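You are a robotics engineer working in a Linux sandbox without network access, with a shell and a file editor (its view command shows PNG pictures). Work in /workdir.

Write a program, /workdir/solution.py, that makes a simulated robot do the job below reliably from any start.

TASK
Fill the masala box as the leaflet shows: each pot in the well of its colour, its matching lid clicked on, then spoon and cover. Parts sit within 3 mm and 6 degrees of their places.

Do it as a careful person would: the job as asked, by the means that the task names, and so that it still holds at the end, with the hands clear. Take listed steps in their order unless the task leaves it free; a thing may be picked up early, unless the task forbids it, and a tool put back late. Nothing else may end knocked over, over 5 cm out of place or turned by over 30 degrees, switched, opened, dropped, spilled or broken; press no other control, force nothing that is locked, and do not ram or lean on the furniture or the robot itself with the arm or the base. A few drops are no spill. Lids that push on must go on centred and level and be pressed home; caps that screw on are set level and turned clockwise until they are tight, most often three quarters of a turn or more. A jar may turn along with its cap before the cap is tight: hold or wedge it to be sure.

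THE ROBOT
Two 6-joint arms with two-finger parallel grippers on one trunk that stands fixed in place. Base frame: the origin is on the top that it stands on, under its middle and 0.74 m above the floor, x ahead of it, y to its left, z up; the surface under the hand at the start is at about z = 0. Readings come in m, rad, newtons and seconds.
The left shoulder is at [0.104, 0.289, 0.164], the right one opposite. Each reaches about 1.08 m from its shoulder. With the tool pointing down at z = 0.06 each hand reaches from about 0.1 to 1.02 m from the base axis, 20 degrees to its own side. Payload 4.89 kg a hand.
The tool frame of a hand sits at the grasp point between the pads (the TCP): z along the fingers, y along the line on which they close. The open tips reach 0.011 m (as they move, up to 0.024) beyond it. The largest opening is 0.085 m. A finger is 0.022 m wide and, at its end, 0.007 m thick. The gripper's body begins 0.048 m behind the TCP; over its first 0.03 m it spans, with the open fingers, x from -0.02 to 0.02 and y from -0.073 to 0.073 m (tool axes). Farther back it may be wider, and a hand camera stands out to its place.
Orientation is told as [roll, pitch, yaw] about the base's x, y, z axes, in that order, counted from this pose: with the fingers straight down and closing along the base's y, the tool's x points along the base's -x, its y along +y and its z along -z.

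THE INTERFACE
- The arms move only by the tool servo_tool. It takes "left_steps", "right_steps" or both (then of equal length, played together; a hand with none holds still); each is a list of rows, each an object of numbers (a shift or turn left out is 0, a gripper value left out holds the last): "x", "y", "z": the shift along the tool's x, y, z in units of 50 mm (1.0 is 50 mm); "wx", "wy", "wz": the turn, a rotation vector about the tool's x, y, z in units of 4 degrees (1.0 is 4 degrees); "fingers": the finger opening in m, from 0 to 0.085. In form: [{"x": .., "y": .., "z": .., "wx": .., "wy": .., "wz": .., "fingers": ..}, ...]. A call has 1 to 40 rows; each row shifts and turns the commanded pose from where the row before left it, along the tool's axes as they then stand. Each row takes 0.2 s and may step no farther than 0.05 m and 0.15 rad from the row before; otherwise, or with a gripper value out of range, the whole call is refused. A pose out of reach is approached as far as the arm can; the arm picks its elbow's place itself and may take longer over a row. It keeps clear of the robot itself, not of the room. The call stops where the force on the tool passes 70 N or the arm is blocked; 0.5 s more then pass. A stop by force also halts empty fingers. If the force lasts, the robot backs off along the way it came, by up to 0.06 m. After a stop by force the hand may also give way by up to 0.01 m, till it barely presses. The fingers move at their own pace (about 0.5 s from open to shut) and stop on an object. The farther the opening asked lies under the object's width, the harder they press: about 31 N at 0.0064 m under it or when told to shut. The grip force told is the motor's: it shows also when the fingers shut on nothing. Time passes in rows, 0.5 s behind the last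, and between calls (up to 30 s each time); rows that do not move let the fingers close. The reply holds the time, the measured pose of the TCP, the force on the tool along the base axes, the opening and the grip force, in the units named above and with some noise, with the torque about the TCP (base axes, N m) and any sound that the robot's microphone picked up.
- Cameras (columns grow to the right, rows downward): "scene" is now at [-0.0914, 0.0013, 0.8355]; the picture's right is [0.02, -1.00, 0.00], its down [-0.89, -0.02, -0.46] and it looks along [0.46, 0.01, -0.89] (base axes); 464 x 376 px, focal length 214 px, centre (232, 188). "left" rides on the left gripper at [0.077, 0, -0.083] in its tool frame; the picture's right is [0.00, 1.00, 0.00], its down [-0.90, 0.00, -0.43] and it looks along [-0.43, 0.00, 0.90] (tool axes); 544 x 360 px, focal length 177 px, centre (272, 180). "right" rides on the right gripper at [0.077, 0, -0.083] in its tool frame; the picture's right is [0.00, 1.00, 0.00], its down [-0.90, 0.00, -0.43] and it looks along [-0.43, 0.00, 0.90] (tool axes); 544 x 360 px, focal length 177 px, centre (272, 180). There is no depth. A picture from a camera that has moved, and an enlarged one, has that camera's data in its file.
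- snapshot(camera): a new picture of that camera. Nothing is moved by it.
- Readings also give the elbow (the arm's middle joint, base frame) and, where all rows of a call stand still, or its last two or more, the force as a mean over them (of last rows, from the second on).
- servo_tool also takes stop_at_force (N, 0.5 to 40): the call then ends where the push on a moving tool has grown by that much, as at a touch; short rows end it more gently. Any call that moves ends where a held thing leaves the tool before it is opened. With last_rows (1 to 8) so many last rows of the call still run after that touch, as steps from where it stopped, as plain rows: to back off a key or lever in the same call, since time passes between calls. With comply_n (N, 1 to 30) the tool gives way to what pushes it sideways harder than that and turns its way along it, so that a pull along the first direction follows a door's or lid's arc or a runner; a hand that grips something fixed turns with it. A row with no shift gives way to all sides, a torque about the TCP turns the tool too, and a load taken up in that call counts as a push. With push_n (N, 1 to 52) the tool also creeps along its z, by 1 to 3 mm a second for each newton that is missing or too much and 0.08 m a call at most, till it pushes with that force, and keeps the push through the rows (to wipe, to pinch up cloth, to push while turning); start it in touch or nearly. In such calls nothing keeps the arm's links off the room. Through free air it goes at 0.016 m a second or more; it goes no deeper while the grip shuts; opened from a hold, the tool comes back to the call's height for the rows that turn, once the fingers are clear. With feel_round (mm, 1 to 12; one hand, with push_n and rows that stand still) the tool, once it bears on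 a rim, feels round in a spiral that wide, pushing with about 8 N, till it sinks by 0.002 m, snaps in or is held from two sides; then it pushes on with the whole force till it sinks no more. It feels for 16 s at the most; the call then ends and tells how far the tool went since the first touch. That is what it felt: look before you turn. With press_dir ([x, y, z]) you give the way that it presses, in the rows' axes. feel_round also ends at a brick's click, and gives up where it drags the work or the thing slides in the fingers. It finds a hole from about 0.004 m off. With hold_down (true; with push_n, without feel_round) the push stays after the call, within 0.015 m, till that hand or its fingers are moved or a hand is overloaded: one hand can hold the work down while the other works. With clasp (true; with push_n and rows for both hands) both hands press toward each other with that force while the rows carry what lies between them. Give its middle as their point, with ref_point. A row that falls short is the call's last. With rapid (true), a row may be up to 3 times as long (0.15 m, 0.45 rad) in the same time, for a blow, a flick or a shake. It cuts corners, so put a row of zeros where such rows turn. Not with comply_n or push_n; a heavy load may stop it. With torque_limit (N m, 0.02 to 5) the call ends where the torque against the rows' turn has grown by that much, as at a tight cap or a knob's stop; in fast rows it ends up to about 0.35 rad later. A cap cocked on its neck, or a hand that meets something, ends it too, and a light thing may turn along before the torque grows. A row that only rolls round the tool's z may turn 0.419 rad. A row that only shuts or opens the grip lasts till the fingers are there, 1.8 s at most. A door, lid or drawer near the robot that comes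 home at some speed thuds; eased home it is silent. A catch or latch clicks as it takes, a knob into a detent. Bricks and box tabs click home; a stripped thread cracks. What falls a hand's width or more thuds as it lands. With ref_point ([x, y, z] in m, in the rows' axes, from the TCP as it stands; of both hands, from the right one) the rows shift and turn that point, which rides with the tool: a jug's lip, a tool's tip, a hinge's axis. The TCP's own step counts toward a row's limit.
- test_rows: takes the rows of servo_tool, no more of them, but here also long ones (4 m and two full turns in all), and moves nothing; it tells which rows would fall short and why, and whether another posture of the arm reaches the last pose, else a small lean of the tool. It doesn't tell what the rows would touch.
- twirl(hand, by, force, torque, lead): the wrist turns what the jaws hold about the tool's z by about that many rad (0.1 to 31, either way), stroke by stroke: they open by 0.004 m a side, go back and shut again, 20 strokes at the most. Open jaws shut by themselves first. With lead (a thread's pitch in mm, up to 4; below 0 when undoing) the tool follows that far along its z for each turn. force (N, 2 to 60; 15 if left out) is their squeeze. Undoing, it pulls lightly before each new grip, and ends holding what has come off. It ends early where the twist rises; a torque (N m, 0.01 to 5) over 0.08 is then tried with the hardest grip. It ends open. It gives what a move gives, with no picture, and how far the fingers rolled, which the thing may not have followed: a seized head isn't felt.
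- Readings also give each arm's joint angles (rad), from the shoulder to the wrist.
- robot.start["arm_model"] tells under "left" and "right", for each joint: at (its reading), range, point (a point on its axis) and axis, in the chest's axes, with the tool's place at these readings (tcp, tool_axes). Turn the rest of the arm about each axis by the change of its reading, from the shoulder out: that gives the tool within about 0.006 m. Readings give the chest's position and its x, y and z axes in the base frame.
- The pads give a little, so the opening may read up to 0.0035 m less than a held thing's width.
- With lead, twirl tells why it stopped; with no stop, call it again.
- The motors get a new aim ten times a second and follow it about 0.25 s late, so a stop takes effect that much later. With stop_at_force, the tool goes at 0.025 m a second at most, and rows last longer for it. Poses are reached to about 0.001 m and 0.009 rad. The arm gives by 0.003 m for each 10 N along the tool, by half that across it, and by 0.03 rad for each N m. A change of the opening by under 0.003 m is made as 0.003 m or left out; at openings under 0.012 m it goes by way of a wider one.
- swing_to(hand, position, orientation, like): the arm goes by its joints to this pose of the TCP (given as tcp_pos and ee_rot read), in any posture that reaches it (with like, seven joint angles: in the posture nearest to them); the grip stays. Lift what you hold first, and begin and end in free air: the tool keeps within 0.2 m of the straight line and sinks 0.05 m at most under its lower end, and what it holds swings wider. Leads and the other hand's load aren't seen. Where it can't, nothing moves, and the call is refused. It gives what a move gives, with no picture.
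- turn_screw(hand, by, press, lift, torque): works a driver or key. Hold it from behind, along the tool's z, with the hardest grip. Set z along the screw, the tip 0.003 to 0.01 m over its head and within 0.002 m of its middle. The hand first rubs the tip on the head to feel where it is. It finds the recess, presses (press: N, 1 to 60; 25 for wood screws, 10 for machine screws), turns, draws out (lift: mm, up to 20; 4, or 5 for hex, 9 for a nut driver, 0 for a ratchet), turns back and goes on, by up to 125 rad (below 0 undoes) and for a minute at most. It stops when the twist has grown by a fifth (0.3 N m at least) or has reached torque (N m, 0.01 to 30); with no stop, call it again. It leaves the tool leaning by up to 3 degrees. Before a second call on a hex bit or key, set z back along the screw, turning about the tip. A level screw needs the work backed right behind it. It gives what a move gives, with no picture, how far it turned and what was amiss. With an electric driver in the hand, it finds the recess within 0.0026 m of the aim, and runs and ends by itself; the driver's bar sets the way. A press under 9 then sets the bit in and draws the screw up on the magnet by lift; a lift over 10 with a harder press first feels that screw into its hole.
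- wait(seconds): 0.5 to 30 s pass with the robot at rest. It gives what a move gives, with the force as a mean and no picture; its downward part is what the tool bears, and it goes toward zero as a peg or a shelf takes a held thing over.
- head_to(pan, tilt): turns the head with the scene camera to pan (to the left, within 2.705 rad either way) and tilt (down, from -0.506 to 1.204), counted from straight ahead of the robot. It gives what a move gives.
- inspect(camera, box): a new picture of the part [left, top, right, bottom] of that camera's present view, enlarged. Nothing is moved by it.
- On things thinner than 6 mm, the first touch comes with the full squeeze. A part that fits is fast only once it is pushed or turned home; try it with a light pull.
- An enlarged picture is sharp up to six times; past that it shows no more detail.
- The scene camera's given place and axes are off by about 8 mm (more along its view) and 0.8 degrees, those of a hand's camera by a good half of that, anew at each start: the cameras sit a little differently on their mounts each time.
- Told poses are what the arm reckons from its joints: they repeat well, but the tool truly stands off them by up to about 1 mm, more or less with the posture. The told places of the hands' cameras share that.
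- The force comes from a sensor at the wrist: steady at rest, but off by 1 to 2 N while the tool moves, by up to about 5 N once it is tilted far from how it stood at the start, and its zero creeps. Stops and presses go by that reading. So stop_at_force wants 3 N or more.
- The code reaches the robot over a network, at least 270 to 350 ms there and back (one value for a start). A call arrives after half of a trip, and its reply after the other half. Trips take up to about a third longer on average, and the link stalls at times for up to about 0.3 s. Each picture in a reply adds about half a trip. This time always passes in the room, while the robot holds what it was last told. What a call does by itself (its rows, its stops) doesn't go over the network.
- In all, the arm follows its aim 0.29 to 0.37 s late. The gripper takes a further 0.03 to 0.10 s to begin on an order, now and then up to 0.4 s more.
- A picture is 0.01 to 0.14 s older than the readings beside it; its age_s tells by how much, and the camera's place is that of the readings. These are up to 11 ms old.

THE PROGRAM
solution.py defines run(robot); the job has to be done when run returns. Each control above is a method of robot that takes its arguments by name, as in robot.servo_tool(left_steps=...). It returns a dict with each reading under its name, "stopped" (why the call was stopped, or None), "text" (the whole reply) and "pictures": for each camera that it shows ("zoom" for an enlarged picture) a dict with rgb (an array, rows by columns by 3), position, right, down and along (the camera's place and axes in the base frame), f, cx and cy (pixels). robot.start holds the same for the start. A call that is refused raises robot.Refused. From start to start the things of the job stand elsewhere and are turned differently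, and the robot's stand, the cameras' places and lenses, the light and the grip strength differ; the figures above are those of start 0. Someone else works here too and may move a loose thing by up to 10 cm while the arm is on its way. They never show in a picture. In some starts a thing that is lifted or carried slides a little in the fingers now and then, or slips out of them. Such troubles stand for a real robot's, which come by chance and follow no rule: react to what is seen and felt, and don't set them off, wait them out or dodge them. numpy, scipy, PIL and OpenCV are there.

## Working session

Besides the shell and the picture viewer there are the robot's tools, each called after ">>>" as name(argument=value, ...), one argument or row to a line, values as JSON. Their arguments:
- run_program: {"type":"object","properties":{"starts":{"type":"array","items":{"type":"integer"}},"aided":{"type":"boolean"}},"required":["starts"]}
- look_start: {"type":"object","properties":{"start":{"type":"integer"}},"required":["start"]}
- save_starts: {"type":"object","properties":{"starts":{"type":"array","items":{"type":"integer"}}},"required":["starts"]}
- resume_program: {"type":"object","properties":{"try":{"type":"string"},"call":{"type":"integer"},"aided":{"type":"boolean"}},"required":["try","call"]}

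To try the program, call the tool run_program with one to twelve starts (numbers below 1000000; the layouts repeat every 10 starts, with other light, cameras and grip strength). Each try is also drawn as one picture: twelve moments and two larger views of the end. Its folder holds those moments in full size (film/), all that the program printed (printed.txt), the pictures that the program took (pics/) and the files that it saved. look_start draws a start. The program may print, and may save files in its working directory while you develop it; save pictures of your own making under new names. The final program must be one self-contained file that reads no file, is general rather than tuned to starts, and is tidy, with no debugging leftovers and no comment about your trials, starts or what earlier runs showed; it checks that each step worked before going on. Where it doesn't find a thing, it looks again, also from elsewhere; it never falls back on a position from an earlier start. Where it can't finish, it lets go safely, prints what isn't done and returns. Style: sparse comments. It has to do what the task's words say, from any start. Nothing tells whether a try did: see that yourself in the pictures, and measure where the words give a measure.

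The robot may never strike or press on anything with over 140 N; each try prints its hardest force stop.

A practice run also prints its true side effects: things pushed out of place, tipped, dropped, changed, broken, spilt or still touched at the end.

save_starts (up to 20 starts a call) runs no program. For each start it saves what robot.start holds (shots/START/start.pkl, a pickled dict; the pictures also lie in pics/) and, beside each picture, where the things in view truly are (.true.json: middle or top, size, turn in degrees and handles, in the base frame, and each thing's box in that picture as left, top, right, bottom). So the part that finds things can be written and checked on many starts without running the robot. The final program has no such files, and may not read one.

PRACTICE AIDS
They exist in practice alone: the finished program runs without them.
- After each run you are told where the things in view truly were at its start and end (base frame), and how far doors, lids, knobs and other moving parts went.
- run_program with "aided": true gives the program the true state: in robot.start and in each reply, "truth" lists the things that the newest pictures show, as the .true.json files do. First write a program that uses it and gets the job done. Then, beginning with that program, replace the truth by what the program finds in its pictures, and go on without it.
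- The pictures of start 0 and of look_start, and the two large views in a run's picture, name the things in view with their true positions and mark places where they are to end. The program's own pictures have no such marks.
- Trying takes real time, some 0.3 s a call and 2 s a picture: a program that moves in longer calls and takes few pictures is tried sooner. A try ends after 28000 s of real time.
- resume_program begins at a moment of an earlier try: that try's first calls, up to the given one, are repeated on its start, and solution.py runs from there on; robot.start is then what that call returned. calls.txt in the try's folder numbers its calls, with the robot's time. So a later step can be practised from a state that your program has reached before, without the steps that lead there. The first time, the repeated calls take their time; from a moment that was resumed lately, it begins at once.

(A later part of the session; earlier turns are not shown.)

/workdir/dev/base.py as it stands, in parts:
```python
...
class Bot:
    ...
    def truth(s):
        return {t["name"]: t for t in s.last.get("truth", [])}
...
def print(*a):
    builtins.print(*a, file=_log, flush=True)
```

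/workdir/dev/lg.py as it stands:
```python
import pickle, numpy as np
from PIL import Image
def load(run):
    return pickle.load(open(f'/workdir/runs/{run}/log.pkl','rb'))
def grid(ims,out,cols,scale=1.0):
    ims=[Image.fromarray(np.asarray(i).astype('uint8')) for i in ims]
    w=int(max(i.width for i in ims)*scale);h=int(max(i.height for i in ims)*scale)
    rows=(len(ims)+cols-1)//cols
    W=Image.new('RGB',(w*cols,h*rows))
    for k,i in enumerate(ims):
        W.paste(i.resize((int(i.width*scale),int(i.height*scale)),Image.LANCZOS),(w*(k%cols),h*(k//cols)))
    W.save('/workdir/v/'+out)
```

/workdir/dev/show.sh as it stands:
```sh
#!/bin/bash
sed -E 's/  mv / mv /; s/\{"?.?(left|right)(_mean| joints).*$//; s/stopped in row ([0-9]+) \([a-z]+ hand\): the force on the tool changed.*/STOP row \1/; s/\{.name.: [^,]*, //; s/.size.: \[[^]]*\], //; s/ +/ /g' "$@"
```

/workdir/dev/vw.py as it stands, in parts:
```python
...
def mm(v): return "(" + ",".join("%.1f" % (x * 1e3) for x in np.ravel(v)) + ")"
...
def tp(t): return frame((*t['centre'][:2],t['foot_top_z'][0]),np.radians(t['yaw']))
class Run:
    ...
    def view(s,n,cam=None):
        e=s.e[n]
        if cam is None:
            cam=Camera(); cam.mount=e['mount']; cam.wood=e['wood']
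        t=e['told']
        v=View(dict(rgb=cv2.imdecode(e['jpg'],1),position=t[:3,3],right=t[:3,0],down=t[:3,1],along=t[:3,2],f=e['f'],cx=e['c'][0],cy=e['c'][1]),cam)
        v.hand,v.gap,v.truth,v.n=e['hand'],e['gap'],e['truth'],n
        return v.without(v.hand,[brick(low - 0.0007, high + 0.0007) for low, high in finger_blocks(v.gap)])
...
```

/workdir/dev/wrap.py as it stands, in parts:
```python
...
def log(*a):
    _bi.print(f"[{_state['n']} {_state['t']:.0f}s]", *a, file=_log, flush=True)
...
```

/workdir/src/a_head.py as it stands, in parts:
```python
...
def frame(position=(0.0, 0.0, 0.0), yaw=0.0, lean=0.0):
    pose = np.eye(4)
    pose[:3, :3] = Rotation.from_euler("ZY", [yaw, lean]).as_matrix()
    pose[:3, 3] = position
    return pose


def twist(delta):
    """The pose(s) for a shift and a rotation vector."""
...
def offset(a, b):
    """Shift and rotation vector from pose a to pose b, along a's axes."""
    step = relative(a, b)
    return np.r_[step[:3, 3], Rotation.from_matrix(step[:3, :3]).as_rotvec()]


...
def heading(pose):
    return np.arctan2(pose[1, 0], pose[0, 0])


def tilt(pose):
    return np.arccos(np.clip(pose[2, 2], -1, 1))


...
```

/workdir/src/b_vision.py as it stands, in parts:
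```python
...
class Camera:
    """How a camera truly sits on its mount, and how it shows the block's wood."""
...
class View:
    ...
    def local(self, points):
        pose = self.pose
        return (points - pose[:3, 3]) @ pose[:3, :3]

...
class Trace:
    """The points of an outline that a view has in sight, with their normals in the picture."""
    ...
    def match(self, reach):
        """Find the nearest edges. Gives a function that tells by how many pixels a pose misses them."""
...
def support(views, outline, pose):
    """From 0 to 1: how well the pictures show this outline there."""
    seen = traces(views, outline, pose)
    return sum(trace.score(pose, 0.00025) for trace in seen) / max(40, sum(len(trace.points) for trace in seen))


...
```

```bash
cd /workdir; cat dev/vw.py
```

```text
import sys,time,pickle,glob
from lg import grid
exec(''.join(open('/workdir/src/'+f).read() for f in ('a_head.py','b_vision.py','c_arm.py','d_job.py')))
np.set_printoptions(precision=2,suppress=True,linewidth=200)
def mm(v): return "(" + ",".join("%.1f" % (x * 1e3) for x in np.ravel(v)) + ")"
def ps(p): return "None" if p is None else mm(p[:3, 3]) + "y%.1f t%.1f" % (np.degrees(heading(p)), np.degrees(tilt(p)))
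def tp(t): return frame((*t['centre'][:2],t['foot_top_z'][0]),np.radians(t['yaw']))
class Run:
    def __init__(s,name):
        d=pickle.load(open(f'/workdir/runs/{name}/views.pkl','rb')); s.e={e['n']:e for e in d['views']}; s.fits=d['fits']
    def view(s,n,cam=None):
        e=s.e[n]
        if cam is None:
            cam=Camera(); cam.mount=e['mount']; cam.wood=e['wood']
        t=e['told']
        v=View(dict(rgb=cv2.imdecode(e['jpg'],1),position=t[:3,3],right=t[:3,0],down=t[:3,1],along=t[:3,2],f=e['f'],cx=e['c'][0],cy=e['c'][1]),cam)
        v.hand,v.gap,v.truth,v.n=e['hand'],e['gap'],e['truth'],n
        return v.without(v.hand,[brick(low - 0.0007, high + 0.0007) for low, high in finger_blocks(v.gap)])
    def of(s,n): return [f for f in s.fits if f['n']==n]
def draw(v,items,k=1.5,gamma=0.8):
    im=cv2.resize((255*(v.rgb/255.)**gamma).astype(np.uint8),None,fx=k,fy=k,interpolation=cv2.INTER_CUBIC)
    for c in cv2.findContours((v.free>0.5).astype(np.uint8),cv2.RETR_LIST,cv2.CHAIN_APPROX_SIMPLE)[0]: cv2.polylines(im,[((c+.5)*k).astype(np.int32)],True,(0,120,255),1)
    for j,(kind,pose) in enumerate(items):
        P=apply(pose,Trace(v,kind,pose).points if callable(kind) else kind)
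        for u in (v.pixels(P)+.5)*k-.5: cv2.circle(im,tuple(np.round(u*16).astype(int)),16,[(0,255,0),(255,0,255),(0,255,255),(255,255,0)][j%4],-1,cv2.LINE_AA,4)
    cv2.putText(im,str(v.n),(5,20),0,0.7,(0,255,255),2)
    return im
if __name__=='__main__':
    cols=int(sys.argv[1]); k=float(sys.argv[2]); ims=[]
    for a in sys.argv[3:]:
        if 'start' in a: r=Run(a); continue
        n=int(a); v=r.view(n); F=r.of(n)
        if F: v.free=np.unpackbits(F[-1]['free'])[:v.free.size].reshape(v.free.shape).astype(np.float32)
        ims.append(draw(v,[(f['points'],f['pose']) for f in F],k))
    grid(ims,'a.png',cols)
```

```bash
cd /workdir; head -120 runs/014_start3/dev.txt | tail -85 | dev/show.sh | cut -c1-190
```

```text
[25 52s] mv l 5 (339.2,90.1,130.3) 0.00 -0.00 -1.10 F [-0.4, -0.4, 0.0] gap 0.0851 0.1 
[26 52s] fit 26 box (291.6,92.2,-1.8)y-86.3 t1.5 q0.48 n320 moved (-2.9,1.7,-1.8)
[26 52s] calib left (-1.2,-0.3,-4.5,-5.7,0.5,-3.7) (290.5,90.4,0.0)y-86.3 t0.0 [ 4.84 0.3 -0.46]
[26 52s] == bring 0 yellow pot
[26 52s] == survey yellow pot
[28 56s] mv l 8 (123.5,188.8,190.9) 0.00 0.35 -1.30 F [0.6, -0.8, -0.5] gap 0.0851 0.0 
[31 60s] mv l 9 (257.4,283.8,190.5) -0.01 0.35 -0.60 F [-0.3, -0.7, -1.0] gap 0.0851 0.2 
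[34 64s] mv l 10 (291.6,478.7,190.1) -0.00 0.35 0.25 F [-1.0, -0.3, -1.0] gap 0.0851 0.0 
[37 67s] mv l 7 (479.0,439.7,190.5) -0.00 0.10 0.05 F [-0.6, 0.1, -0.5] gap 0.0851 0.0 
[40 71s] mv l 9 (427.9,218.5,190.5) -0.00 0.10 -0.50 F [-0.2, 0.3, -0.4] gap 0.0851 0.1 
[41 71s] fit 5 tray (347.5,399.9,0.0)y1.3 t0.0 q0.63 n332 moved (1.5,5.9,0.0)
[41 71s] fit 5 tray (-28.1,141.0,0.0)y-3.0 t0.0 q0.05 n148 moved (-6.1,7.0,0.0)
[41 71s] fit 5 pot (384.2,354.7,1.4)y0.0 t0.0 q0.56 n354 moved (-0.8,-1.3,-0.6)
[41 71s] fit 5 pot (380.7,513.1,-2.5)y0.0 t0.0 q0.69 n371 moved (0.2,1.1,-4.5)
[41 71s] fit 5 pot (453.7,436.2,-1.8)y0.0 t0.0 q0.67 n293 moved (1.2,0.7,-3.8)
[41 71s] fit 5 pot (451.7,514.7,-2.7)y0.0 t0.0 q0.71 n220 moved (0.7,-0.3,-4.7)
[41 71s] fit 5 pot (457.1,281.5,-0.5)y0.0 t0.0 q0.61 n262 moved (0.1,2.0,-2.5)
[41 71s] fit 5 pot (382.3,432.4,0.7)y0.0 t0.0 q0.48 n486 moved (0.3,-1.6,-1.3)
[41 71s] fit 5 pot (454.9,360.4,2.8)y0.0 t0.0 q0.48 n260 moved (0.9,2.9,0.8)
[41 71s] fit 5 lid (315.3,276.4,-2.1)y0.0 t0.0 q0.78 n544 moved (0.8,-0.1,-4.1)
[41 71s] fit 5 lid (242.3,353.1,-2.4)y0.0 t0.0 q0.76 n312 moved (-0.2,0.1,-4.4)
[41 71s] fit 5 lid (244.3,275.1,-2.3)y0.0 t0.0 q0.73 n391 moved (0.3,0.1,-4.3)
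[41 71s] fit 5 lid (313.5,355.0,-2.0)y0.0 t0.0 q0.81 n558 moved (0.5,0.5,-4.0)
[41 71s] fit 5 lid (457.6,525.8,-0.6)y0.0 t0.0 q0.54 n211 moved (0.6,-1.2,-2.6)
[41 71s] fit 5 lid (386.6,278.2,-1.9)y0.0 t0.0 q0.75 n502 moved (1.6,-1.3,-3.9)
[41 71s] fit 5 lid (311.5,433.7,-1.9)y0.0 t0.0 q0.71 n497 moved (0.0,-0.3,-3.9)
[41 71s] fit 5 lid (168.5,513.9,-2.6)y0.0 t0.0 q0.64 n262 moved (-0.5,1.9,-4.6)
[41 71s] fit 5 spoon (274.2,511.4,-2.2)y1.1 t0.0 q0.74 n358 moved (0.2,3.4,-4.2)
[41 71s] fit 5 spoon (272.7,511.4,-1.8)y-179.6 t0.0 q0.47 n314 moved (-1.3,3.4,-3.8)
[41 71s] fit 5 spoon (395.9,28.6,8.9)y94.9 t0.0 q0.39 n102 moved (-0.1,4.6,6.9)
[41 71s] fit 5 spoon (394.2,33.6,11.7)y-90.3 t0.0 q0.38 n102 moved (-1.8,9.6,9.7)
[41 71s] fit 5 spoon (326.1,-20.7,7.4)y-178.4 t0.0 q0.34 n97 moved (6.1,3.3,5.4)
[41 71s] fit 5 spoon (321.4,-21.6,7.4)y4.7 t0.0 q0.33 n95 moved (1.4,2.4,5.4)
[41 71s] stock 4s tray (347.5,399.9,0.0)y1.3 t0.0 yellow pot (453.7,436.2,-1.8); red pot (380.7,513.1,-2.5); green pot (457.1,281.5,-0.5); brown pot (384.2,354.7,1.4); black pot (451.7,514.7
[42 71s] chose 1s (453.7,436.2,45.8)y0.0 t0.0 room (10.4) r (394.0)
[43 80s] mv l 9 (452.9,435.8,118.1) -0.00 -0.00 0.00 F [0.0, 0.1, 0.2] gap 0.0573 0.1 
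[44 80s] fit 44 pot (453.3,436.8,-0.4)y0.0 t0.0 q0.74 n128 moved (-0.4,0.6,1.5)
[45 83s] mv l 1 stop_at_force=5 (452.4,435.9,70.0) -0.00 0.00 0.00 F [-0.2, 0.4, 0.4] gap 0.0573 0.0 
[46 85s] mv l 8 stop_at_force=4 (452.5,436.4,69.2) -0.00 0.00 0.00 F [0.2, 0.5, 1.4] gap 0.0573 0.1 STOP touch 
[46 85s] SETBACK the fingers met something beside the yellow pot
[47 87s] mv l 5 (452.3,436.1,141.7) 0.00 -0.00 0.00 F [0.4, -0.6, -0.5] gap 0.0573 0.0 
[47 87s] == bring 1 yellow pot
[48 87s] chose 1s (453.3,436.8,47.2)y20.0 t0.0 room (9.9) r (393.6)
[49 90s] mv l 6 (452.8,436.0,120.3) -0.00 0.00 0.35 F [0.2, 0.3, 0.1] gap 0.0573 0.0 
[50 90s] fit 50 pot (453.1,433.0,-1.3)y0.0 t0.0 q0.10 n129 moved (-0.2,-3.8,-0.9)
[50 90s] SETBACK the yellow pot is not where it was
[51 93s] mv l 5 (452.2,436.1,192.0) -0.00 0.00 0.34 F [0.2, 0.1, -0.7] gap 0.0573 0.1 
[51 93s] == bring 2 yellow pot
[51 93s] == survey yellow pot
[53 99s] mv l 22 (123.4,188.4,190.3) 0.00 0.35 -1.30 F [0.7, -0.4, -0.6] gap 0.0851 0.1 
[56 102s] mv l 9 (257.3,283.9,189.9) -0.00 0.35 -0.60 F [-0.8, -0.4, -0.7] gap 0.0851 0.1 
[59 106s] mv l 10 (291.4,478.5,190.3) -0.00 0.35 0.25 F [-0.8, -0.2, -0.2] gap 0.0851 0.1 
[62 110s] mv l 7 (478.2,439.8,190.9) 0.00 0.10 0.05 F [-0.8, 0.2, -0.2] gap 0.0851 0.1 
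[65 113s] mv l 9 (428.1,217.3,190.7) 0.00 0.10 -0.50 F [0.5, 0.2, -0.7] gap 0.0851 0.1 
[66 113s] fit 5 tray (347.4,394.4,0.0)y1.4 t0.0 q0.65 n336 moved (1.4,-3.6,0.0)
[66 113s] fit 5 tray (-18.7,141.2,0.0)y-3.3 t0.0 q0.06 n153 moved (3.3,7.2,0.0)
[66 113s] fit 5 pot (383.8,354.4,0.9)y0.0 t0.0 q0.57 n358 moved (-1.2,-1.6,-1.1)
[66 113s] fit 5 pot (380.6,513.1,-2.7)y0.0 t0.0 q0.70 n379 moved (0.1,1.1,-4.7)
[66 113s] fit 5 pot (436.9,410.7,-2.0)y0.0 t0.0 q0.68 n304 moved (0.9,-0.8,-4.0)
[66 113s] fit 5 pot (451.6,514.6,-2.5)y0.0 t0.0 q0.71 n219 moved (0.6,-0.4,-4.5)
[66 113s] fit 5 pot (457.0,280.9,-1.6)y0.0 t0.0 q0.62 n264 moved (0.0,-0.1,-3.6)
[66 113s] fit 5 pot (381.3,433.2,-0.2)y0.0 t0.0 q0.49 n500 moved (-0.7,-0.8,-2.2)
[66 113s] fit 5 pot (454.5,356.2,1.5)y0.0 t0.0 q0.49 n263 moved (0.5,-1.3,-0.5)
[66 113s] fit 5 lid (315.3,276.3,-2.2)y0.0 t0.0 q0.79 n544 moved (0.8,-0.2,-4.2)
[66 113s] fit 5 lid (244.3,275.0,-2.1)y0.0 t0.0 q0.73 n391 moved (0.3,0.0,-4.1)
[66 113s] fit 5 lid (242.2,353.0,-2.2)y0.0 t0.0 q0.76 n312 moved (-0.3,0.0,-4.2)
[66 113s] fit 5 lid (313.5,354.9,-2.0)y0.0 t0.0 q0.81 n557 moved (0.5,0.4,-4.0)
[66 113s] fit 5 lid (457.8,523.8,2.4)y0.0 t0.0 q0.55 n203 moved (0.8,-1.7,0.4)
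[66 113s] fit 5 lid (386.6,278.2,-1.9)y0.0 t0.0 q0.75 n503 moved (1.6,0.2,-3.9)
[66 113s] fit 5 lid (311.5,433.5,-1.9)y0.0 t0.0 q0.70 n494 moved (1.5,-0.5,-3.9)
[66 113s] fit 5 lid (168.3,513.9,-2.0)y0.0 t0.0 q0.63 n263 moved (-0.7,1.9,-4.0)
[66 113s] fit 5 spoon (274.0,511.2,-1.8)y1.1 t0.0 q0.74 n361 moved (0.0,3.2,-3.8)
[66 113s] fit 5 spoon (272.3,510.5,-1.1)y-176.5 t0.0 q0.47 n320 moved (-1.7,2.5,-3.1)
[66 113s] fit 5 spoon (397.9,20.1,0.5)y93.4 t0.0 q0.39 n102 moved (1.9,-3.9,-1.5)
[66 113s] fit 5 spoon (394.0,38.2,16.0)y-89.8 t0.0 q0.38 n102 moved (-2.0,14.2,14.0)
[66 113s] fit 5 spoon (316.8,-26.5,0.3)y177.3 t0.0 q0.32 n92 moved (-3.2,-2.5,-1.7)
[66 113s] fit 5 spoon (325.5,-26.4,2.6)y4.2 t0.0 q0.33 n102 moved (5.5,-2.4,0.6)
[66 113s] stock 4s tray (347.4,394.4,0.0)y1.4 t0.0 yellow pot (436.9,410.7,-2.0); red pot (380.6,513.1,-2.7); green pot (457.0,280.9,-1.6); brown pot (383.8,354.4,0.9); black pot (451.6,514.
[67 113s] chose 1s (436.9,410.7,45.6)y-30.0 t0.0 room (8.6) r (377.0)
[68 122s] mv l 9 (436.4,409.9,118.5) 0.00 -0.00 -0.53 F [0.0, -0.2, 0.1] gap 0.0573 0.1 
[69 122s] fit 69 pot (436.6,409.9,-0.1)y0.0 t0.0 q0.74 n128 moved (-0.3,-0.7,1.9)
[70 126s] mv l 1 stop_at_force=5 (436.1,408.9,70.2) 0.00 -0.00 -0.53 F [0.0, 0.1, 0.1] gap 0.0573 0.1 
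[71 129s] mv l 8 stop_at_force=4 (436.2,409.0,48.3) 0.00 -0.00 -0.53 F [0.0, 0.1, 0.4] gap 0.0573 0.1 
[72 129s] fit 72 pot (436.4,410.0,-0.3)y0.0 t0.0 q0.71 n130 moved (-0.2,0.0,-0.1)
[73 131s] mv l 1 (436.1,409.0,48.5) 0.00 -0.00 -0.53 F [0.1, -0.2, 0.2] gap 0.0451 43.9 
```

```bash
cd /workdir/dev; python3 vw.py 2 1.3 014_start0 68 71 188 193
```

```text
(no output)
```

View /workdir/v/a.png

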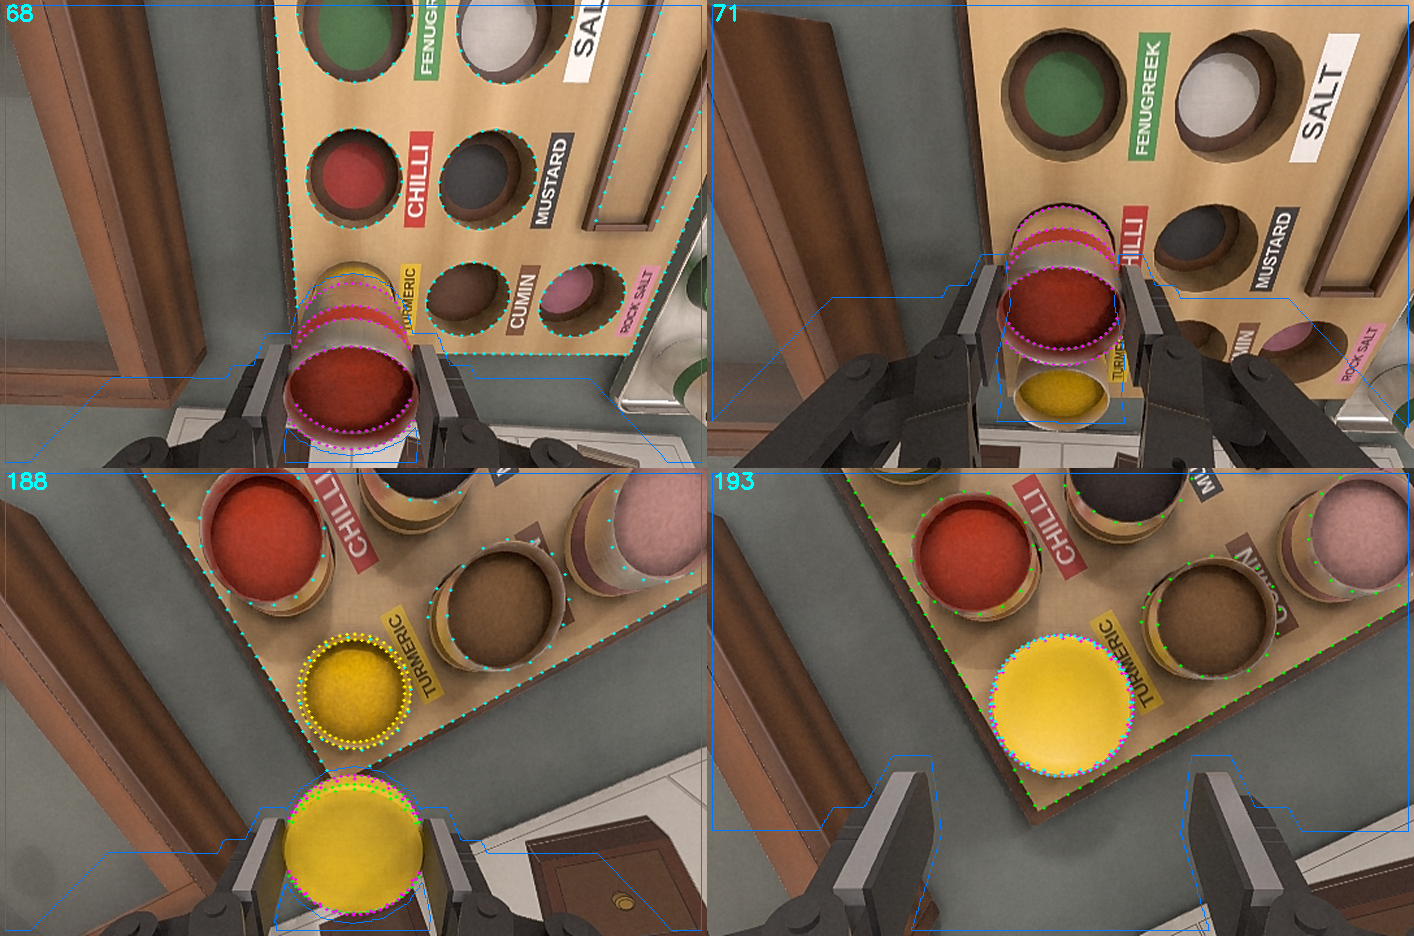

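```bash
cd /workdir; grep -E "fit|calib|SETB" runs/014_start3/dev.txt | head -22 | dev/show.sh | cut -c1-150; echo; grep -E "fit|calib|SETB" runs/014_start1/dev.txt | head -22 | dev/show.sh | cut -c1-150; cd dev;  python3 vw.py 3 0.85 014_start3 16 18 20 22 24 26 014_start1 3 5 7
```

```text
[0 0s] fit -1 box (292.2,108.9,0.0)y-85.6 t0.0 q0.77 n340 moved (-1.8,-1.1,0.0)
[0 0s] fit -1 box (288.0,173.5,0.0)y-86.3 t0.0 q0.46 n340 moved (-2.0,-4.5,0.0)
[0 0s] fit -1 cover (279.9,-176.5,0.0)y12.8 t0.0 q0.58 n296 moved (3.9,-0.5,0.0)
[0 0s] fit -1 cover (274.6,36.5,0.0)y3.3 t0.0 q0.37 n296 moved (-1.4,12.5,0.0)
[0 0s] fit -1 cover (469.8,-115.6,0.0)y11.6 t0.0 q0.20 n296 moved (1.8,12.4,0.0)
[0 0s] fit -1 cover (85.1,-211.9,0.0)y12.5 t0.0 q0.18 n296 moved (1.1,8.1,0.0)
[3 8s] fit 3 box (294.4,90.8,0.0)y-86.0 t0.0 q0.57 n340 moved (2.2,-18.1,0.0)
[3 8s] fit 3 box (295.7,86.7,0.0)y-84.6 t0.0 q0.60 n340 moved (1.2,-4.1,0.0)
[5 12s] fit 5 box (289.0,88.5,-3.2)y-87.0 t1.3 q0.52 n334 moved (-6.7,1.8,-3.2)
[7 15s] fit 7 box (287.0,89.7,0.7)y-87.3 t2.9 q0.43 n308 moved (-8.7,3.0,0.7)
[9 19s] fit 9 box (291.7,91.0,-1.9)y-87.0 t1.7 q0.47 n327 moved (-3.9,4.3,-1.9)
[11 23s] fit 11 box (295.1,87.4,-1.2)y-85.4 t2.0 q0.52 n335 moved (-0.5,0.8,-1.2)
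[13 26s] fit 13 box (290.5,88.0,-3.0)y-86.4 t1.0 q0.44 n313 moved (-5.1,1.3,-3.0)
[13 26s] calib right (1.5,-1.6,-5.8,-10.9,6.3,-9.0) (290.9,90.0,0.0)y-86.0 t0.0 [ 4.76 0.29 -0.44]
[16 34s] fit 16 box (294.9,90.4,0.0)y-86.2 t0.0 q0.70 n340 moved (3.9,0.4,0.0)
[16 34s] fit 16 box (294.5,90.5,0.0)y-86.2 t0.0 q0.71 n340 moved (-0.4,0.1,0.0)
[18 39s] fit 18 box (288.1,92.0,-3.1)y-86.7 t0.7 q0.61 n333 moved (-6.4,1.5,-3.1)
[20 42s] fit 20 box (290.1,89.4,-0.9)y-86.2 t1.7 q0.53 n315 moved (-4.4,-1.2,-0.9)
[22 46s] fit 22 box (291.8,89.6,-3.0)y-86.5 t0.4 q0.56 n327 moved (-2.7,-0.9,-3.0)
[24 50s] fit 24 box (290.5,90.1,-3.0)y-86.3 t1.1 q0.63 n332 moved (-4.0,-0.4,-3.0)
[26 52s] fit 26 box (291.6,92.2,-1.8)y-86.3 t1.5 q0.48 n320 moved (-2.9,1.7,-1.8)
[26 52s] calib left (-1.2,-0.3,-4.5,-5.7,0.5,-3.7) (290.5,90.4,0.0)y-86.3 t0.0 [ 4.84 0.3 -0.46]

[0 0s] fit -1 box (219.1,-125.8,0.0)y95.6 t0.0 q0.77 n340 moved (1.1,0.2,0.0)
[0 0s] fit -1 box (225.6,-189.7,0.0)y96.6 t0.0 q0.45 n340 moved (-0.4,4.3,0.0)
[0 0s] fit -1 cover (353.3,-475.4,0.0)y5.1 t0.0 q0.52 n296 moved (5.3,-7.4,0.0)
[0 0s] fit -1 cover (323.5,-253.2,0.0)y2.8 t0.0 q0.24 n296 moved (3.5,14.8,0.0)
[0 0s] fit -1 cover (550.8,-450.9,0.0)y8.5 t0.0 q0.28 n296 moved (2.8,1.1,0.0)
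[0 0s] fit -1 cover (598.5,-8.3,0.0)y79.5 t0.0 q0.22 n296 moved (-9.5,-8.3,0.0)
[3 7s] fit 3 box (207.6,-104.6,0.0)y97.3 t0.0 q0.58 n340 moved (-11.5,21.2,0.0)
[3 7s] fit 3 box (208.6,-105.9,0.0)y96.8 t0.0 q0.61 n340 moved (1.1,-1.3,0.0)
[5 12s] fit 5 box (214.4,-103.7,-1.3)y96.0 t1.8 q0.44 n338 moved (5.7,2.2,-1.3)
[7 15s] fit 7 box (205.4,-109.4,-1.5)y97.2 t2.2 q0.44 n314 moved (-3.3,-3.5,-1.5)
[9 19s] fit 9 box (204.3,-102.5,-2.6)y95.5 t0.7 q0.40 n330 moved (-4.4,3.4,-2.6)
[11 24s] fit 11 box (208.7,-111.8,-0.9)y95.1 t1.8 q0.48 n332 moved (0.1,-5.9,-0.9)
[13 26s] fit 13 box (198.3,-112.5,-3.6)y94.9 t0.5 q0.37 n304 moved (-10.3,-6.6,-3.6)
[13 26s] SETBACK the right camera's views of the box do not agree
[15 31s] fit 15 box (206.8,-103.9,0.0)y97.6 t0.0 q0.59 n340 moved (-1.8,2.0,0.0)
[15 31s] fit 15 box (207.3,-104.2,0.0)y97.3 t0.0 q0.60 n340 moved (0.5,-0.3,0.0)
[17 36s] fit 17 box (214.5,-103.7,-1.9)y95.9 t1.2 q0.44 n339 moved (7.2,0.5,-1.9)
[19 38s] fit 19 box (203.4,-106.9,0.2)y96.7 t1.9 q0.42 n312 moved (-3.9,-2.6,0.2)
[21 42s] fit 21 box (203.6,-102.4,-2.1)y95.7 t1.0 q0.40 n330 moved (-3.7,1.8,-2.1)
[23 47s] fit 23 box (209.7,-112.1,0.2)y95.4 t2.5 q0.48 n332 moved (2.4,-7.9,0.2)
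[25 50s] fit 25 box (210.0,-113.0,0.8)y96.4 t2.2 q0.37 n304 moved (2.7,-8.8,0.8)
[25 50s] SETBACK the right camera's views of the box do not agree
```

View /workdir/v/a.png

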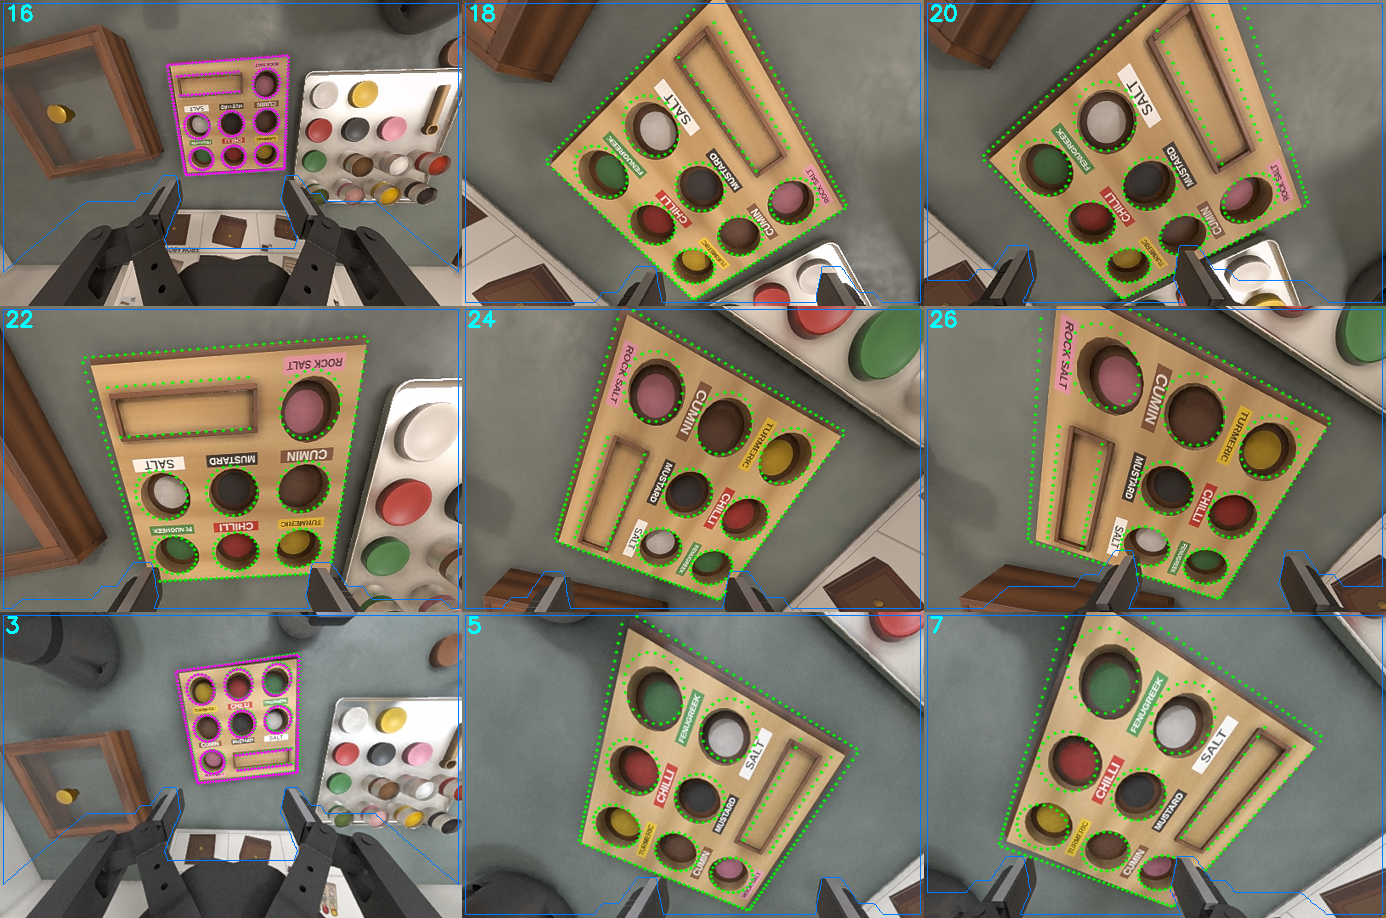

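```bash
cd /workdir/dev; cat > t8.py <<'E'
from vw import *
for s in range(10):
    T=pickle.load(open(f'../runs/006_start{s}/log.pkl','rb'))[-1]
    st=pickle.load(open(f'../shots/{s}/start.pkl','rb'))
    print(s,[ (T[k]['size'],T[k]['foot_top_z']) if k in T else None for k in ('masala box base','chilli pot','red spice lid','wooden spice spoon','masala box cover')], st['pictures']['left']['f'],st['pictures']['left']['cx'],st['pictures']['left']['cy'])
print(T['masala box base'])
print(st['pictures']['left'].keys())
E
python3 t8.py | tr -d ' '
```

```text
0[([0.226,0.226,0.043],[0.0,0.043]),([0.046,0.046,0.046],[0.004,0.05]),([0.053,0.053,0.012],[0.004,0.016]),([0.1,0.024,0.014],[0.004,0.018]),([0.226,0.226,0.083],[0.0,0.083])]177.4272.0180.0
1[([0.226,0.226,0.043],[0.0,0.043]),([0.046,0.046,0.046],[0.004,0.05]),([0.053,0.053,0.012],[0.004,0.016]),([0.1,0.024,0.014],[0.004,0.018]),([0.226,0.226,0.083],[0.0,0.083])]177.4272.0180.0
2[([0.226,0.226,0.043],[0.0,0.043]),([0.046,0.046,0.046],[0.004,0.05]),([0.053,0.053,0.012],[0.004,0.016]),([0.1,0.024,0.014],[0.004,0.018]),([0.226,0.226,0.083],[0.0,0.083])]177.4272.0180.0
3[([0.226,0.226,0.043],[0.0,0.043]),([0.046,0.046,0.046],[0.004,0.05]),([0.053,0.053,0.012],[0.004,0.016]),([0.1,0.024,0.014],[0.004,0.018]),([0.226,0.226,0.083],[0.0,0.083])]177.4272.0180.0
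4[([0.226,0.226,0.043],[0.0,0.043]),([0.046,0.046,0.046],[0.004,0.05]),([0.053,0.053,0.012],[0.004,0.016]),([0.1,0.024,0.014],[0.004,0.018]),([0.226,0.226,0.083],[0.0,0.083])]177.4272.0180.0
5[([0.226,0.226,0.043],[0.0,0.043]),([0.046,0.046,0.046],[0.004,0.05]),([0.053,0.053,0.012],[0.004,0.016]),([0.1,0.024,0.014],[0.004,0.018]),([0.226,0.226,0.083],[0.0,0.083])]177.4272.0180.0
6[([0.226,0.226,0.043],[0.0,0.043]),([0.046,0.046,0.046],[0.004,0.05]),([0.053,0.053,0.012],[0.004,0.016]),([0.1,0.024,0.014],[0.004,0.018]),([0.226,0.226,0.083],[0.0,0.083])]177.4272.0180.0
7[([0.226,0.226,0.043],[0.0,0.043]),([0.046,0.046,0.046],[0.004,0.05]),([0.053,0.053,0.012],[0.004,0.016]),([0.1,0.024,0.014],[0.004,0.018]),([0.226,0.226,0.083],[0.0,0.083])]177.4272.0180.0
8[([0.226,0.226,0.043],[0.0,0.043]),([0.046,0.046,0.046],[0.004,0.05]),([0.053,0.053,0.012],[0.004,0.016]),([0.1,0.024,0.014],[0.004,0.018]),([0.226,0.226,0.083],[0.0,0.083])]177.4272.0180.0
9[([0.226,0.226,0.043],[0.0,0.043]),([0.046,0.046,0.046],[0.004,0.05]),([0.053,0.053,0.012],[0.004,0.016]),([0.1,0.024,0.014],[0.004,0.018]),([0.226,0.226,0.083],[0.0,0.083])]177.4272.0180.0
{'name':'masalaboxbase','centre':[0.316,0.072,0.022],'size':[0.226,0.226,0.043],'yaw':-87.0,'tilt':0,'foot_top_z':[0.0,0.043]}
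dict_keys(['position','right','down','along','f','cx','cy','age_s','rgb'])
```

```bash
cd /workdir/dev; cat > t9.py <<'E'
from vw import *
import vw
# flexible lens model
def pixels(self, points):
    seen = self.local(points); xy = seen[..., :2] / np.maximum(seen[..., 2:], 1e-4)
    L = self.camera.lens; r2 = np.minimum((xy*xy).sum(-1, keepdims=True), 6)
    xy = xy*(1+L[0]+L[1]*r2+L[2]*r2*r2) + L[3:5]
    xy = xy*(1+L[5], 1)
    return np.clip(self.centre + self.focus * xy, -9000, 9000)
View.pixels = pixels
Camera.lens = np.zeros(6)
def cal(views, poses, free, reaches):
    cam = views[0].camera
    prior = np.r_[np.repeat([100, 50], 3), np.where(free, 1, 1e5)]
    state = np.r_[offset(np.eye(4), cam.mount), cam.lens, poses[0][:2, 3], heading(poses[0])]
    def unpack(v):
        cam.mount = twist(v[:6]); cam.lens = v[6:12]
        return frame((*v[12:14], 0), v[14])
    def misses(v, matches):
        pose = unpack(v)
        return np.concatenate([m(pose) for m in matches] + [v[:12] * prior])
    for reach, soft in reaches:
        matches = [Trace(view, box_outline, pose).match(reach) for view, pose in zip(views, poses)]
        res = least_squares(misses, state, loss="cauchy", f_scale=soft, x_scale=1e-3, args=(matches,)); state = res.x
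        poses = [unpack(state)] * len(views)
    return poses[0], np.median(np.abs(res.fun))
if __name__=='__main__':
  for name, ns in (('014_start0',(5,7,9,11,13)),('014_start0',(18,20,22,24,26)),('014_start1',(5,7,9,11,13)),('014_start3',(5,7,9,11,13)),('014_start3',(18,20,22,24,26))):
    r = Run(name)
    for free in ([0,0,0,0,0,0],[1,0,0,0,0,0],[1,1,0,0,0,0],[1,1,1,1,1,1]):
        cam = Camera(); views = [r.view(n, cam) for n in ns]
        T = tp(views[0].truth['masala box base'])
        box, med = cal(views, [T]*5, np.array(free), [(0.008,6),(0.006,4),(0.005,3),(0.004,2),(0.003,2),(0.002,1),(0.002,1),(0.0015,.5),(0.0008,.4),(0.0008,.4)])
        print(name, ns[0], mm(offset(np.eye(4), cam.mount)), mm(cam.lens), mm((box-T)[:2,3]), '%.3f'%med, np.array([support([v], box_outline, box) for v in views]))
E
python3 t9.py
```

```text
014_start0 5 (0.3,-2.3,1.0,-6.2,8.9,-0.3) (-0.0,0.0,0.0,0.0,0.0,-0.0) (0.2,-0.7) 0.162 [0.81 0.82 0.82 0.84 0.83]
014_start0 5 (0.3,-2.3,1.5,-5.9,9.0,-0.3) (-2.5,0.0,0.0,0.0,-0.0,0.0) (0.2,-0.7) 0.164 [0.81 0.82 0.82 0.84 0.83]
014_start0 5 (0.3,-2.3,1.5,-5.9,8.9,-0.3) (-2.5,0.2,0.0,0.0,-0.0,0.0) (0.2,-0.7) 0.163 [0.81 0.82 0.82 0.84 0.83]
014_start0 5 (0.3,-2.0,1.3,-6.5,9.0,-0.2) (-2.5,-0.7,0.5,0.3,1.6,0.9) (0.2,-0.7) 0.164 [0.81 0.82 0.82 0.84 0.83]
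014_start0 18 (1.1,-2.4,-4.0,2.7,1.7,-2.4) (0.0,-0.0,-0.0,-0.0,-0.0,0.0) (0.3,-1.4) 0.150 [0.84 0.83 0.84 0.83 0.82]
014_start0 18 (1.1,-2.5,-5.2,1.8,1.6,-2.3) (6.1,-0.0,-0.0,-0.0,0.0,-0.0) (0.2,-1.4) 0.146 [0.84 0.83 0.84 0.83 0.82]
014_start0 18 (1.2,-2.7,-4.9,1.1,1.4,-2.2) (5.6,-1.8,-0.0,-0.0,0.0,-0.0) (0.2,-1.4) 0.146 [0.84 0.83 0.84 0.83 0.82]
014_start0 18 (0.9,-2.3,-5.8,-1.5,1.2,-2.3) (8.8,-1.6,-0.5,-1.4,4.5,0.2) (0.2,-1.4) 0.145 [0.84 0.83 0.84 0.83 0.82]
014_start1 5 (-0.2,1.6,-13.1,0.0,-13.4,-4.1) (0.0,-0.0,-0.0,-0.0,0.0,-0.0) (-0.5,-1.4) 0.149 [0.84 0.85 0.85 0.84 0.83]
014_start1 5 (-0.2,1.6,-13.4,-0.3,-13.5,-4.1) (1.7,0.0,0.0,-0.0,0.0,-0.0) (-0.5,-1.4) 0.150 [0.84 0.85 0.85 0.84 0.83]
014_start1 5 (-0.2,1.6,-13.4,-0.2,-13.4,-4.1) (1.7,0.2,-0.0,-0.0,0.0,-0.0) (-0.5,-1.4) 0.149 [0.84 0.85 0.85 0.84 0.83]
014_start1 5 (-0.2,1.6,-13.6,-0.6,-13.5,-4.2) (2.4,0.7,-0.5,-0.5,0.4,-0.3) (-0.5,-1.4) 0.149 [0.84 0.85 0.85 0.84 0.83]
014_start3 5 (4.5,-0.9,-13.7,-0.6,-3.6,-2.5) (0.0,-0.0,-0.0,0.0,0.0,-0.0) (-0.0,0.9) 0.173 [0.83 0.81 0.82 0.83 0.82]
014_start3 5 (4.5,-0.9,-13.9,-0.7,-3.6,-2.5) (0.8,-0.0,-0.0,0.0,0.0,-0.0) (-0.0,0.9) 0.171 [0.83 0.81 0.82 0.83 0.82]
014_start3 5 (4.5,-1.0,-13.7,-1.0,-3.5,-2.5) (0.5,-0.9,0.0,0.0,0.0,-0.0) (-0.0,0.9) 0.169 [0.83 0.81 0.82 0.83 0.82]
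014_start3 5 (4.5,0.5,-13.3,-4.1,-6.7,-1.4) (1.9,-51.5,82.8,-3.4,9.4,2.1) (0.0,0.9) 0.217 [0.79 0.71 0.77 0.8  0.75]
014_start3 18 (-1.1,-0.9,-9.3,-4.0,-2.1,-1.3) (-0.0,-0.0,-0.0,-0.0,-0.0,0.0) (0.2,1.5) 0.146 [0.85 0.84 0.84 0.84 0.83]
014_start3 18 (-1.1,-0.9,-8.9,-3.7,-2.2,-1.2) (-2.1,-0.0,-0.0,-0.0,-0.0,0.0) (0.2,1.5) 0.145 [0.85 0.84 0.84 0.84 0.83]
014_start3 18 (-1.1,-1.0,-8.7,-4.2,-2.2,-1.3) (-2.7,-1.5,-0.0,-0.0,-0.0,0.0) (0.2,1.5) 0.144 [0.85 0.84 0.84 0.84 0.83]
014_start3 18 (-1.2,-0.9,-8.6,-3.8,-2.3,-1.3) (-4.0,-0.1,-1.1,-0.6,0.0,0.8) (0.2,1.5) 0.144 [0.85 0.84 0.84 0.84 0.83]
```

```bash
cd /workdir/dev; cat > t10.py <<'E'
from vw import *
r=Run('014_start0')
for f in r.fits:
    n=f['n']
    if isinstance(n,int) and 0<n<290 and f['kind'] in('pot_outline','lid_outline'):
        e=r.e[n]; k=f['kind'][:3]
        T=min((t for t in e['truth'].values() if t['name'].endswith(k)),key=lambda t:np.linalg.norm(np.array(t['centre'][:2])-f['pose'][:2,3]))
        if f['args'] and len(f['args'][0])==5 and f['args'][0][0]>0.005: continue
        B=tp(e['truth']['masala box base'])
        print(n,T['name'][:9],k,'z%.0f'%(T['foot_top_z'][0]*1e3),mm(f['pose'][:3,3]-tp(T)[:3,3]),'h%.0f'%np.degrees(heading(e['hand'])),'t%.0f/%.0f'%(np.degrees(tilt(f['pose'])),T['tilt']),end=' | ' )
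E
python3 t10.py; echo; awk -F'[][ ]' '$2>=40 && $2<=260' ../runs/014_start0/dev.txt | grep -E "stop_at_force=(7|5) .*gap 0.0(46|52)|push_n" | ./show.sh | cut -c1-250
```

```text
44 turmeric  pot z4 (-0.0,-1.7,0.1) h-0 t0/0 | 47 turmeric  pot z4 (0.1,-1.5,-0.1) h-0 t0/0 | 52 turmeric  pot z83 (-0.2,-1.1,-0.7) h1 t0/0 | 57 turmeric  pot z20 (0.1,-1.7,-0.3) h1 t1/0 | 60 chilli po pot z4 (0.3,-1.4,0.4) h0 t0/0 | 63 chilli po pot z4 (0.3,-1.4,-0.2) h0 t0/0 | 68 chilli po pot z83 (-0.2,-1.7,-0.7) h2 t0/0 | 71 chilli po pot z36 (-0.7,-1.6,-0.2) h2 t0/0 | 75 chilli po pot z20 (0.4,-2.1,0.1) h6 t1/0 | 78 fenugreek pot z4 (0.1,-1.6,0.1) h0 t0/0 | 81 fenugreek pot z4 (-0.0,-1.5,-0.3) h0 t0/0 | 86 fenugreek pot z83 (-0.1,-1.9,0.1) h1 t0/1 | 91 fenugreek pot z20 (1.0,-2.3,-0.6) h1 t1/0 | 94 cumin pot pot z4 (0.2,-1.6,0.3) h-0 t0/0 | 97 cumin pot pot z4 (0.1,-1.6,-0.2) h-0 t0/0 | 102 cumin pot pot z82 (-0.6,-1.8,0.5) h-43 t0/0 | 107 cumin pot pot z20 (0.8,-0.1,1.0) h-44 t1/0 | 110 mustard p pot z4 (0.2,-1.8,0.2) h0 t0/0 | 113 mustard p pot z4 (0.1,-1.6,-0.2) h0 t0/0 | 118 mustard p pot z83 (-0.7,-1.0,-0.5) h-44 t0/0 | 123 mustard p pot z20 (1.1,-0.7,0.7) h-44 t2/0 | 126 salt pot pot z4 (0.3,-1.5,0.4) h0 t0/0 | 129 salt pot pot z4 (0.3,-1.5,-0.1) h0 t0/0 | 134 salt pot pot z83 (-0.3,-1.9,-0.1) h-28 t1/0 | 139 salt pot pot z20 (1.5,-0.0,0.0) h-28 t3/0 | 142 rock salt pot z4 (0.2,-1.6,-0.1) h-0 t0/0 | 145 rock salt pot z4 (47.1,-55.1,0.5) h-0 t0/0 | 164 rock salt pot z4 (0.4,-1.5,0.2) h-0 t0/0 | 167 rock salt pot z4 (0.2,-1.6,-0.4) h-0 t0/0 | 172 rock salt pot z82 (-0.1,-1.4,-0.0) h-44 t0/0 | 177 rock salt pot z20 (0.5,-1.5,-0.3) h-44 t1/0 | 180 yellow sp lid z4 (1.1,-1.7,-0.6) h0 t0/0 | 183 yellow sp lid z4 (1.0,-1.6,0.2) h0 t0/0 | 188 yellow sp lid z84 (0.1,-2.0,0.7) h-29 t0/0 | 188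 turmeric  pot z20 (1.1,-1.8,-0.6) h-29 t1/0 | 193 yellow sp lid z58 (0.1,-1.4,0.1) h-29 t4/0 | 193 yellow sp lid z58 (2.1,-2.2,1.0) h-29 t14/0 | 196 yellow sp lid z58 (-0.1,-1.5,0.9) h-8 t14/0 | 199 yellow sp lid z58 (-1.7,-0.7,0.1) h-8 t14/0 | 204 yellow sp lid z76 (0.0,-1.9,3.5) h32 t2/14 | 204 turmeric  pot z20 (1.4,-1.0,-0.3) h32 t1/0 | 209 yellow sp lid z58 (1.0,-0.4,-0.9) h32 t4/0 | 212 yellow sp lid z58 (1.0,-1.2,-0.0) h0 t0/0 | 219 red spice lid z4 (0.6,-1.3,-0.3) h50 t0/0 | 222 red spice lid z4 (0.5,-1.3,0.4) h50 t0/0 | 227 red spice lid z83 (0.8,-2.5,-0.1) h2 t1/0 | 227 chilli po pot z20 (0.6,-2.0,0.3) h2 t1/0 | 232 red spice lid z58 (1.2,-1.7,0.5) h2 t0/0 | 239 green spi lid z4 (1.3,-1.1,-0.5) h50 t0/0 | 242 green spi lid z4 (1.2,-1.1,0.2) h50 t0/0 | 247 green spi lid z81 (-0.1,-1.5,1.0) h-43 t0/0 | 247 fenugreek pot z20 (0.8,-1.7,-0.3) h-43 t1/0 | 250 green spi lid z54 (-1.6,0.6,7.9) h-43 t5/11 | 254 green spi lid z58 (1.0,-1.9,-0.5) h-42 t0/0 | 261 brown spi lid z0 (0.7,-2.2,-0.6) h-40 t0/0 | 264 brown spi lid z0 (0.4,-2.4,-0.2) h-40 t0/0 | 269 brown spi lid z84 (0.6,-2.5,-0.5) h-59 t0/0 | 269 cumin pot pot z20 (1.7,-2.3,0.7) h-59 t1/0 | 272 brown spi lid z64 (1.0,-2.5,0.6) h-59 t2/2 | 276 brown spi lid z58 (1.5,-0.1,-1.1) h-59 t13/0 | 276 brown spi lid z58 (-1.0,-1.8,-1.9) h-59 t15/0 | 279 brown spi lid z58 (-3.7,-1.0,1.3) h-39 t15/0 | 
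[54 103s] mv l 22 stop_at_force=7 (399.1,-76.1,68.7) -0.00 -0.00 0.02 F [-0.8, -0.1, 1.3] gap 0.046 30.0 STOP touch 
[70 135s] mv l 22 stop_at_force=7 (333.0,-78.1,83.8) 0.00 -0.00 0.03 F [-3.1, -0.1, -1.4] gap 0.046 30.7 STOP touch 
[72 155s] mv l 3 push_n=8 feel_round=4 press_dir=[0. 0. 1.] (333.0,-79.8,68.0) -0.00 -0.02 0.11 F [2.1, 1.7, 4.7] gap 0.046 30.5 {'the left tool went since the first touch': '[-0.0001, -0.0017, -0.0001]'}
[88 186s] mv l 22 stop_at_force=7 (267.5,-80.6,68.5) -0.01 0.01 0.03 F [-1.3, 1.0, 5.3] gap 0.046 31.0 
[104 217s] mv l 22 stop_at_force=7 (397.8,-10.9,68.8) 0.00 0.00 -0.77 F [0.4, -1.2, 2.9] gap 0.046 30.7 
[120 249s] mv l 22 stop_at_force=7 (332.4,-12.9,68.4) 0.00 0.00 -0.77 F [-0.1, -0.3, 0.7] gap 0.046 30.6 STOP touch 
[136 279s] mv l 22 stop_at_force=7 (265.8,-13.5,69.0) 0.00 0.02 -0.50 F [0.3, 0.6, 0.2] gap 0.046 29.9 STOP touch 
[174 347s] mv l 22 stop_at_force=7 (396.7,54.4,68.8) -0.00 0.00 -0.77 F [-0.4, -0.3, 0.6] gap 0.046 30.7 STOP touch 
[190 376s] mv l 14 stop_at_force=5 (406.2,-80.7,82.3) -0.00 0.41 -0.50 F [0.3, 2.7, 1.2] gap 0.0528 30.3 STOP touch 
[206 405s] mv l 14 stop_at_force=5 (405.7,-75.1,83.4) 0.08 0.31 0.56 F [0.3, 0.2, 2.9] gap 0.0528 30.7 
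[229 447s] mv l 14 stop_at_force=5 (335.1,-79.8,82.1) 0.00 0.00 0.03 F [-0.8, 0.3, 4.6] gap 0.0524 30.7 
[249 489s] mv l 14 stop_at_force=5 (269.8,-82.7,83.2) 0.01 -0.00 -0.75 F [0.2, 0.3, 0.6] gap 0.0524 30.7 STOP touch 
[251 498s] mv l 3 push_n=8 feel_round=4 press_dir=[ 0. -0.01 1. ] (265.6,-82.7,80.7) 0.02 -0.01 -0.73 F [0.2, 0.0, 0.4] gap 0.0524 30.2 STOP it sank and bears again, or is held from two sides; the commanded pose is now the measured {'the left tool we
```

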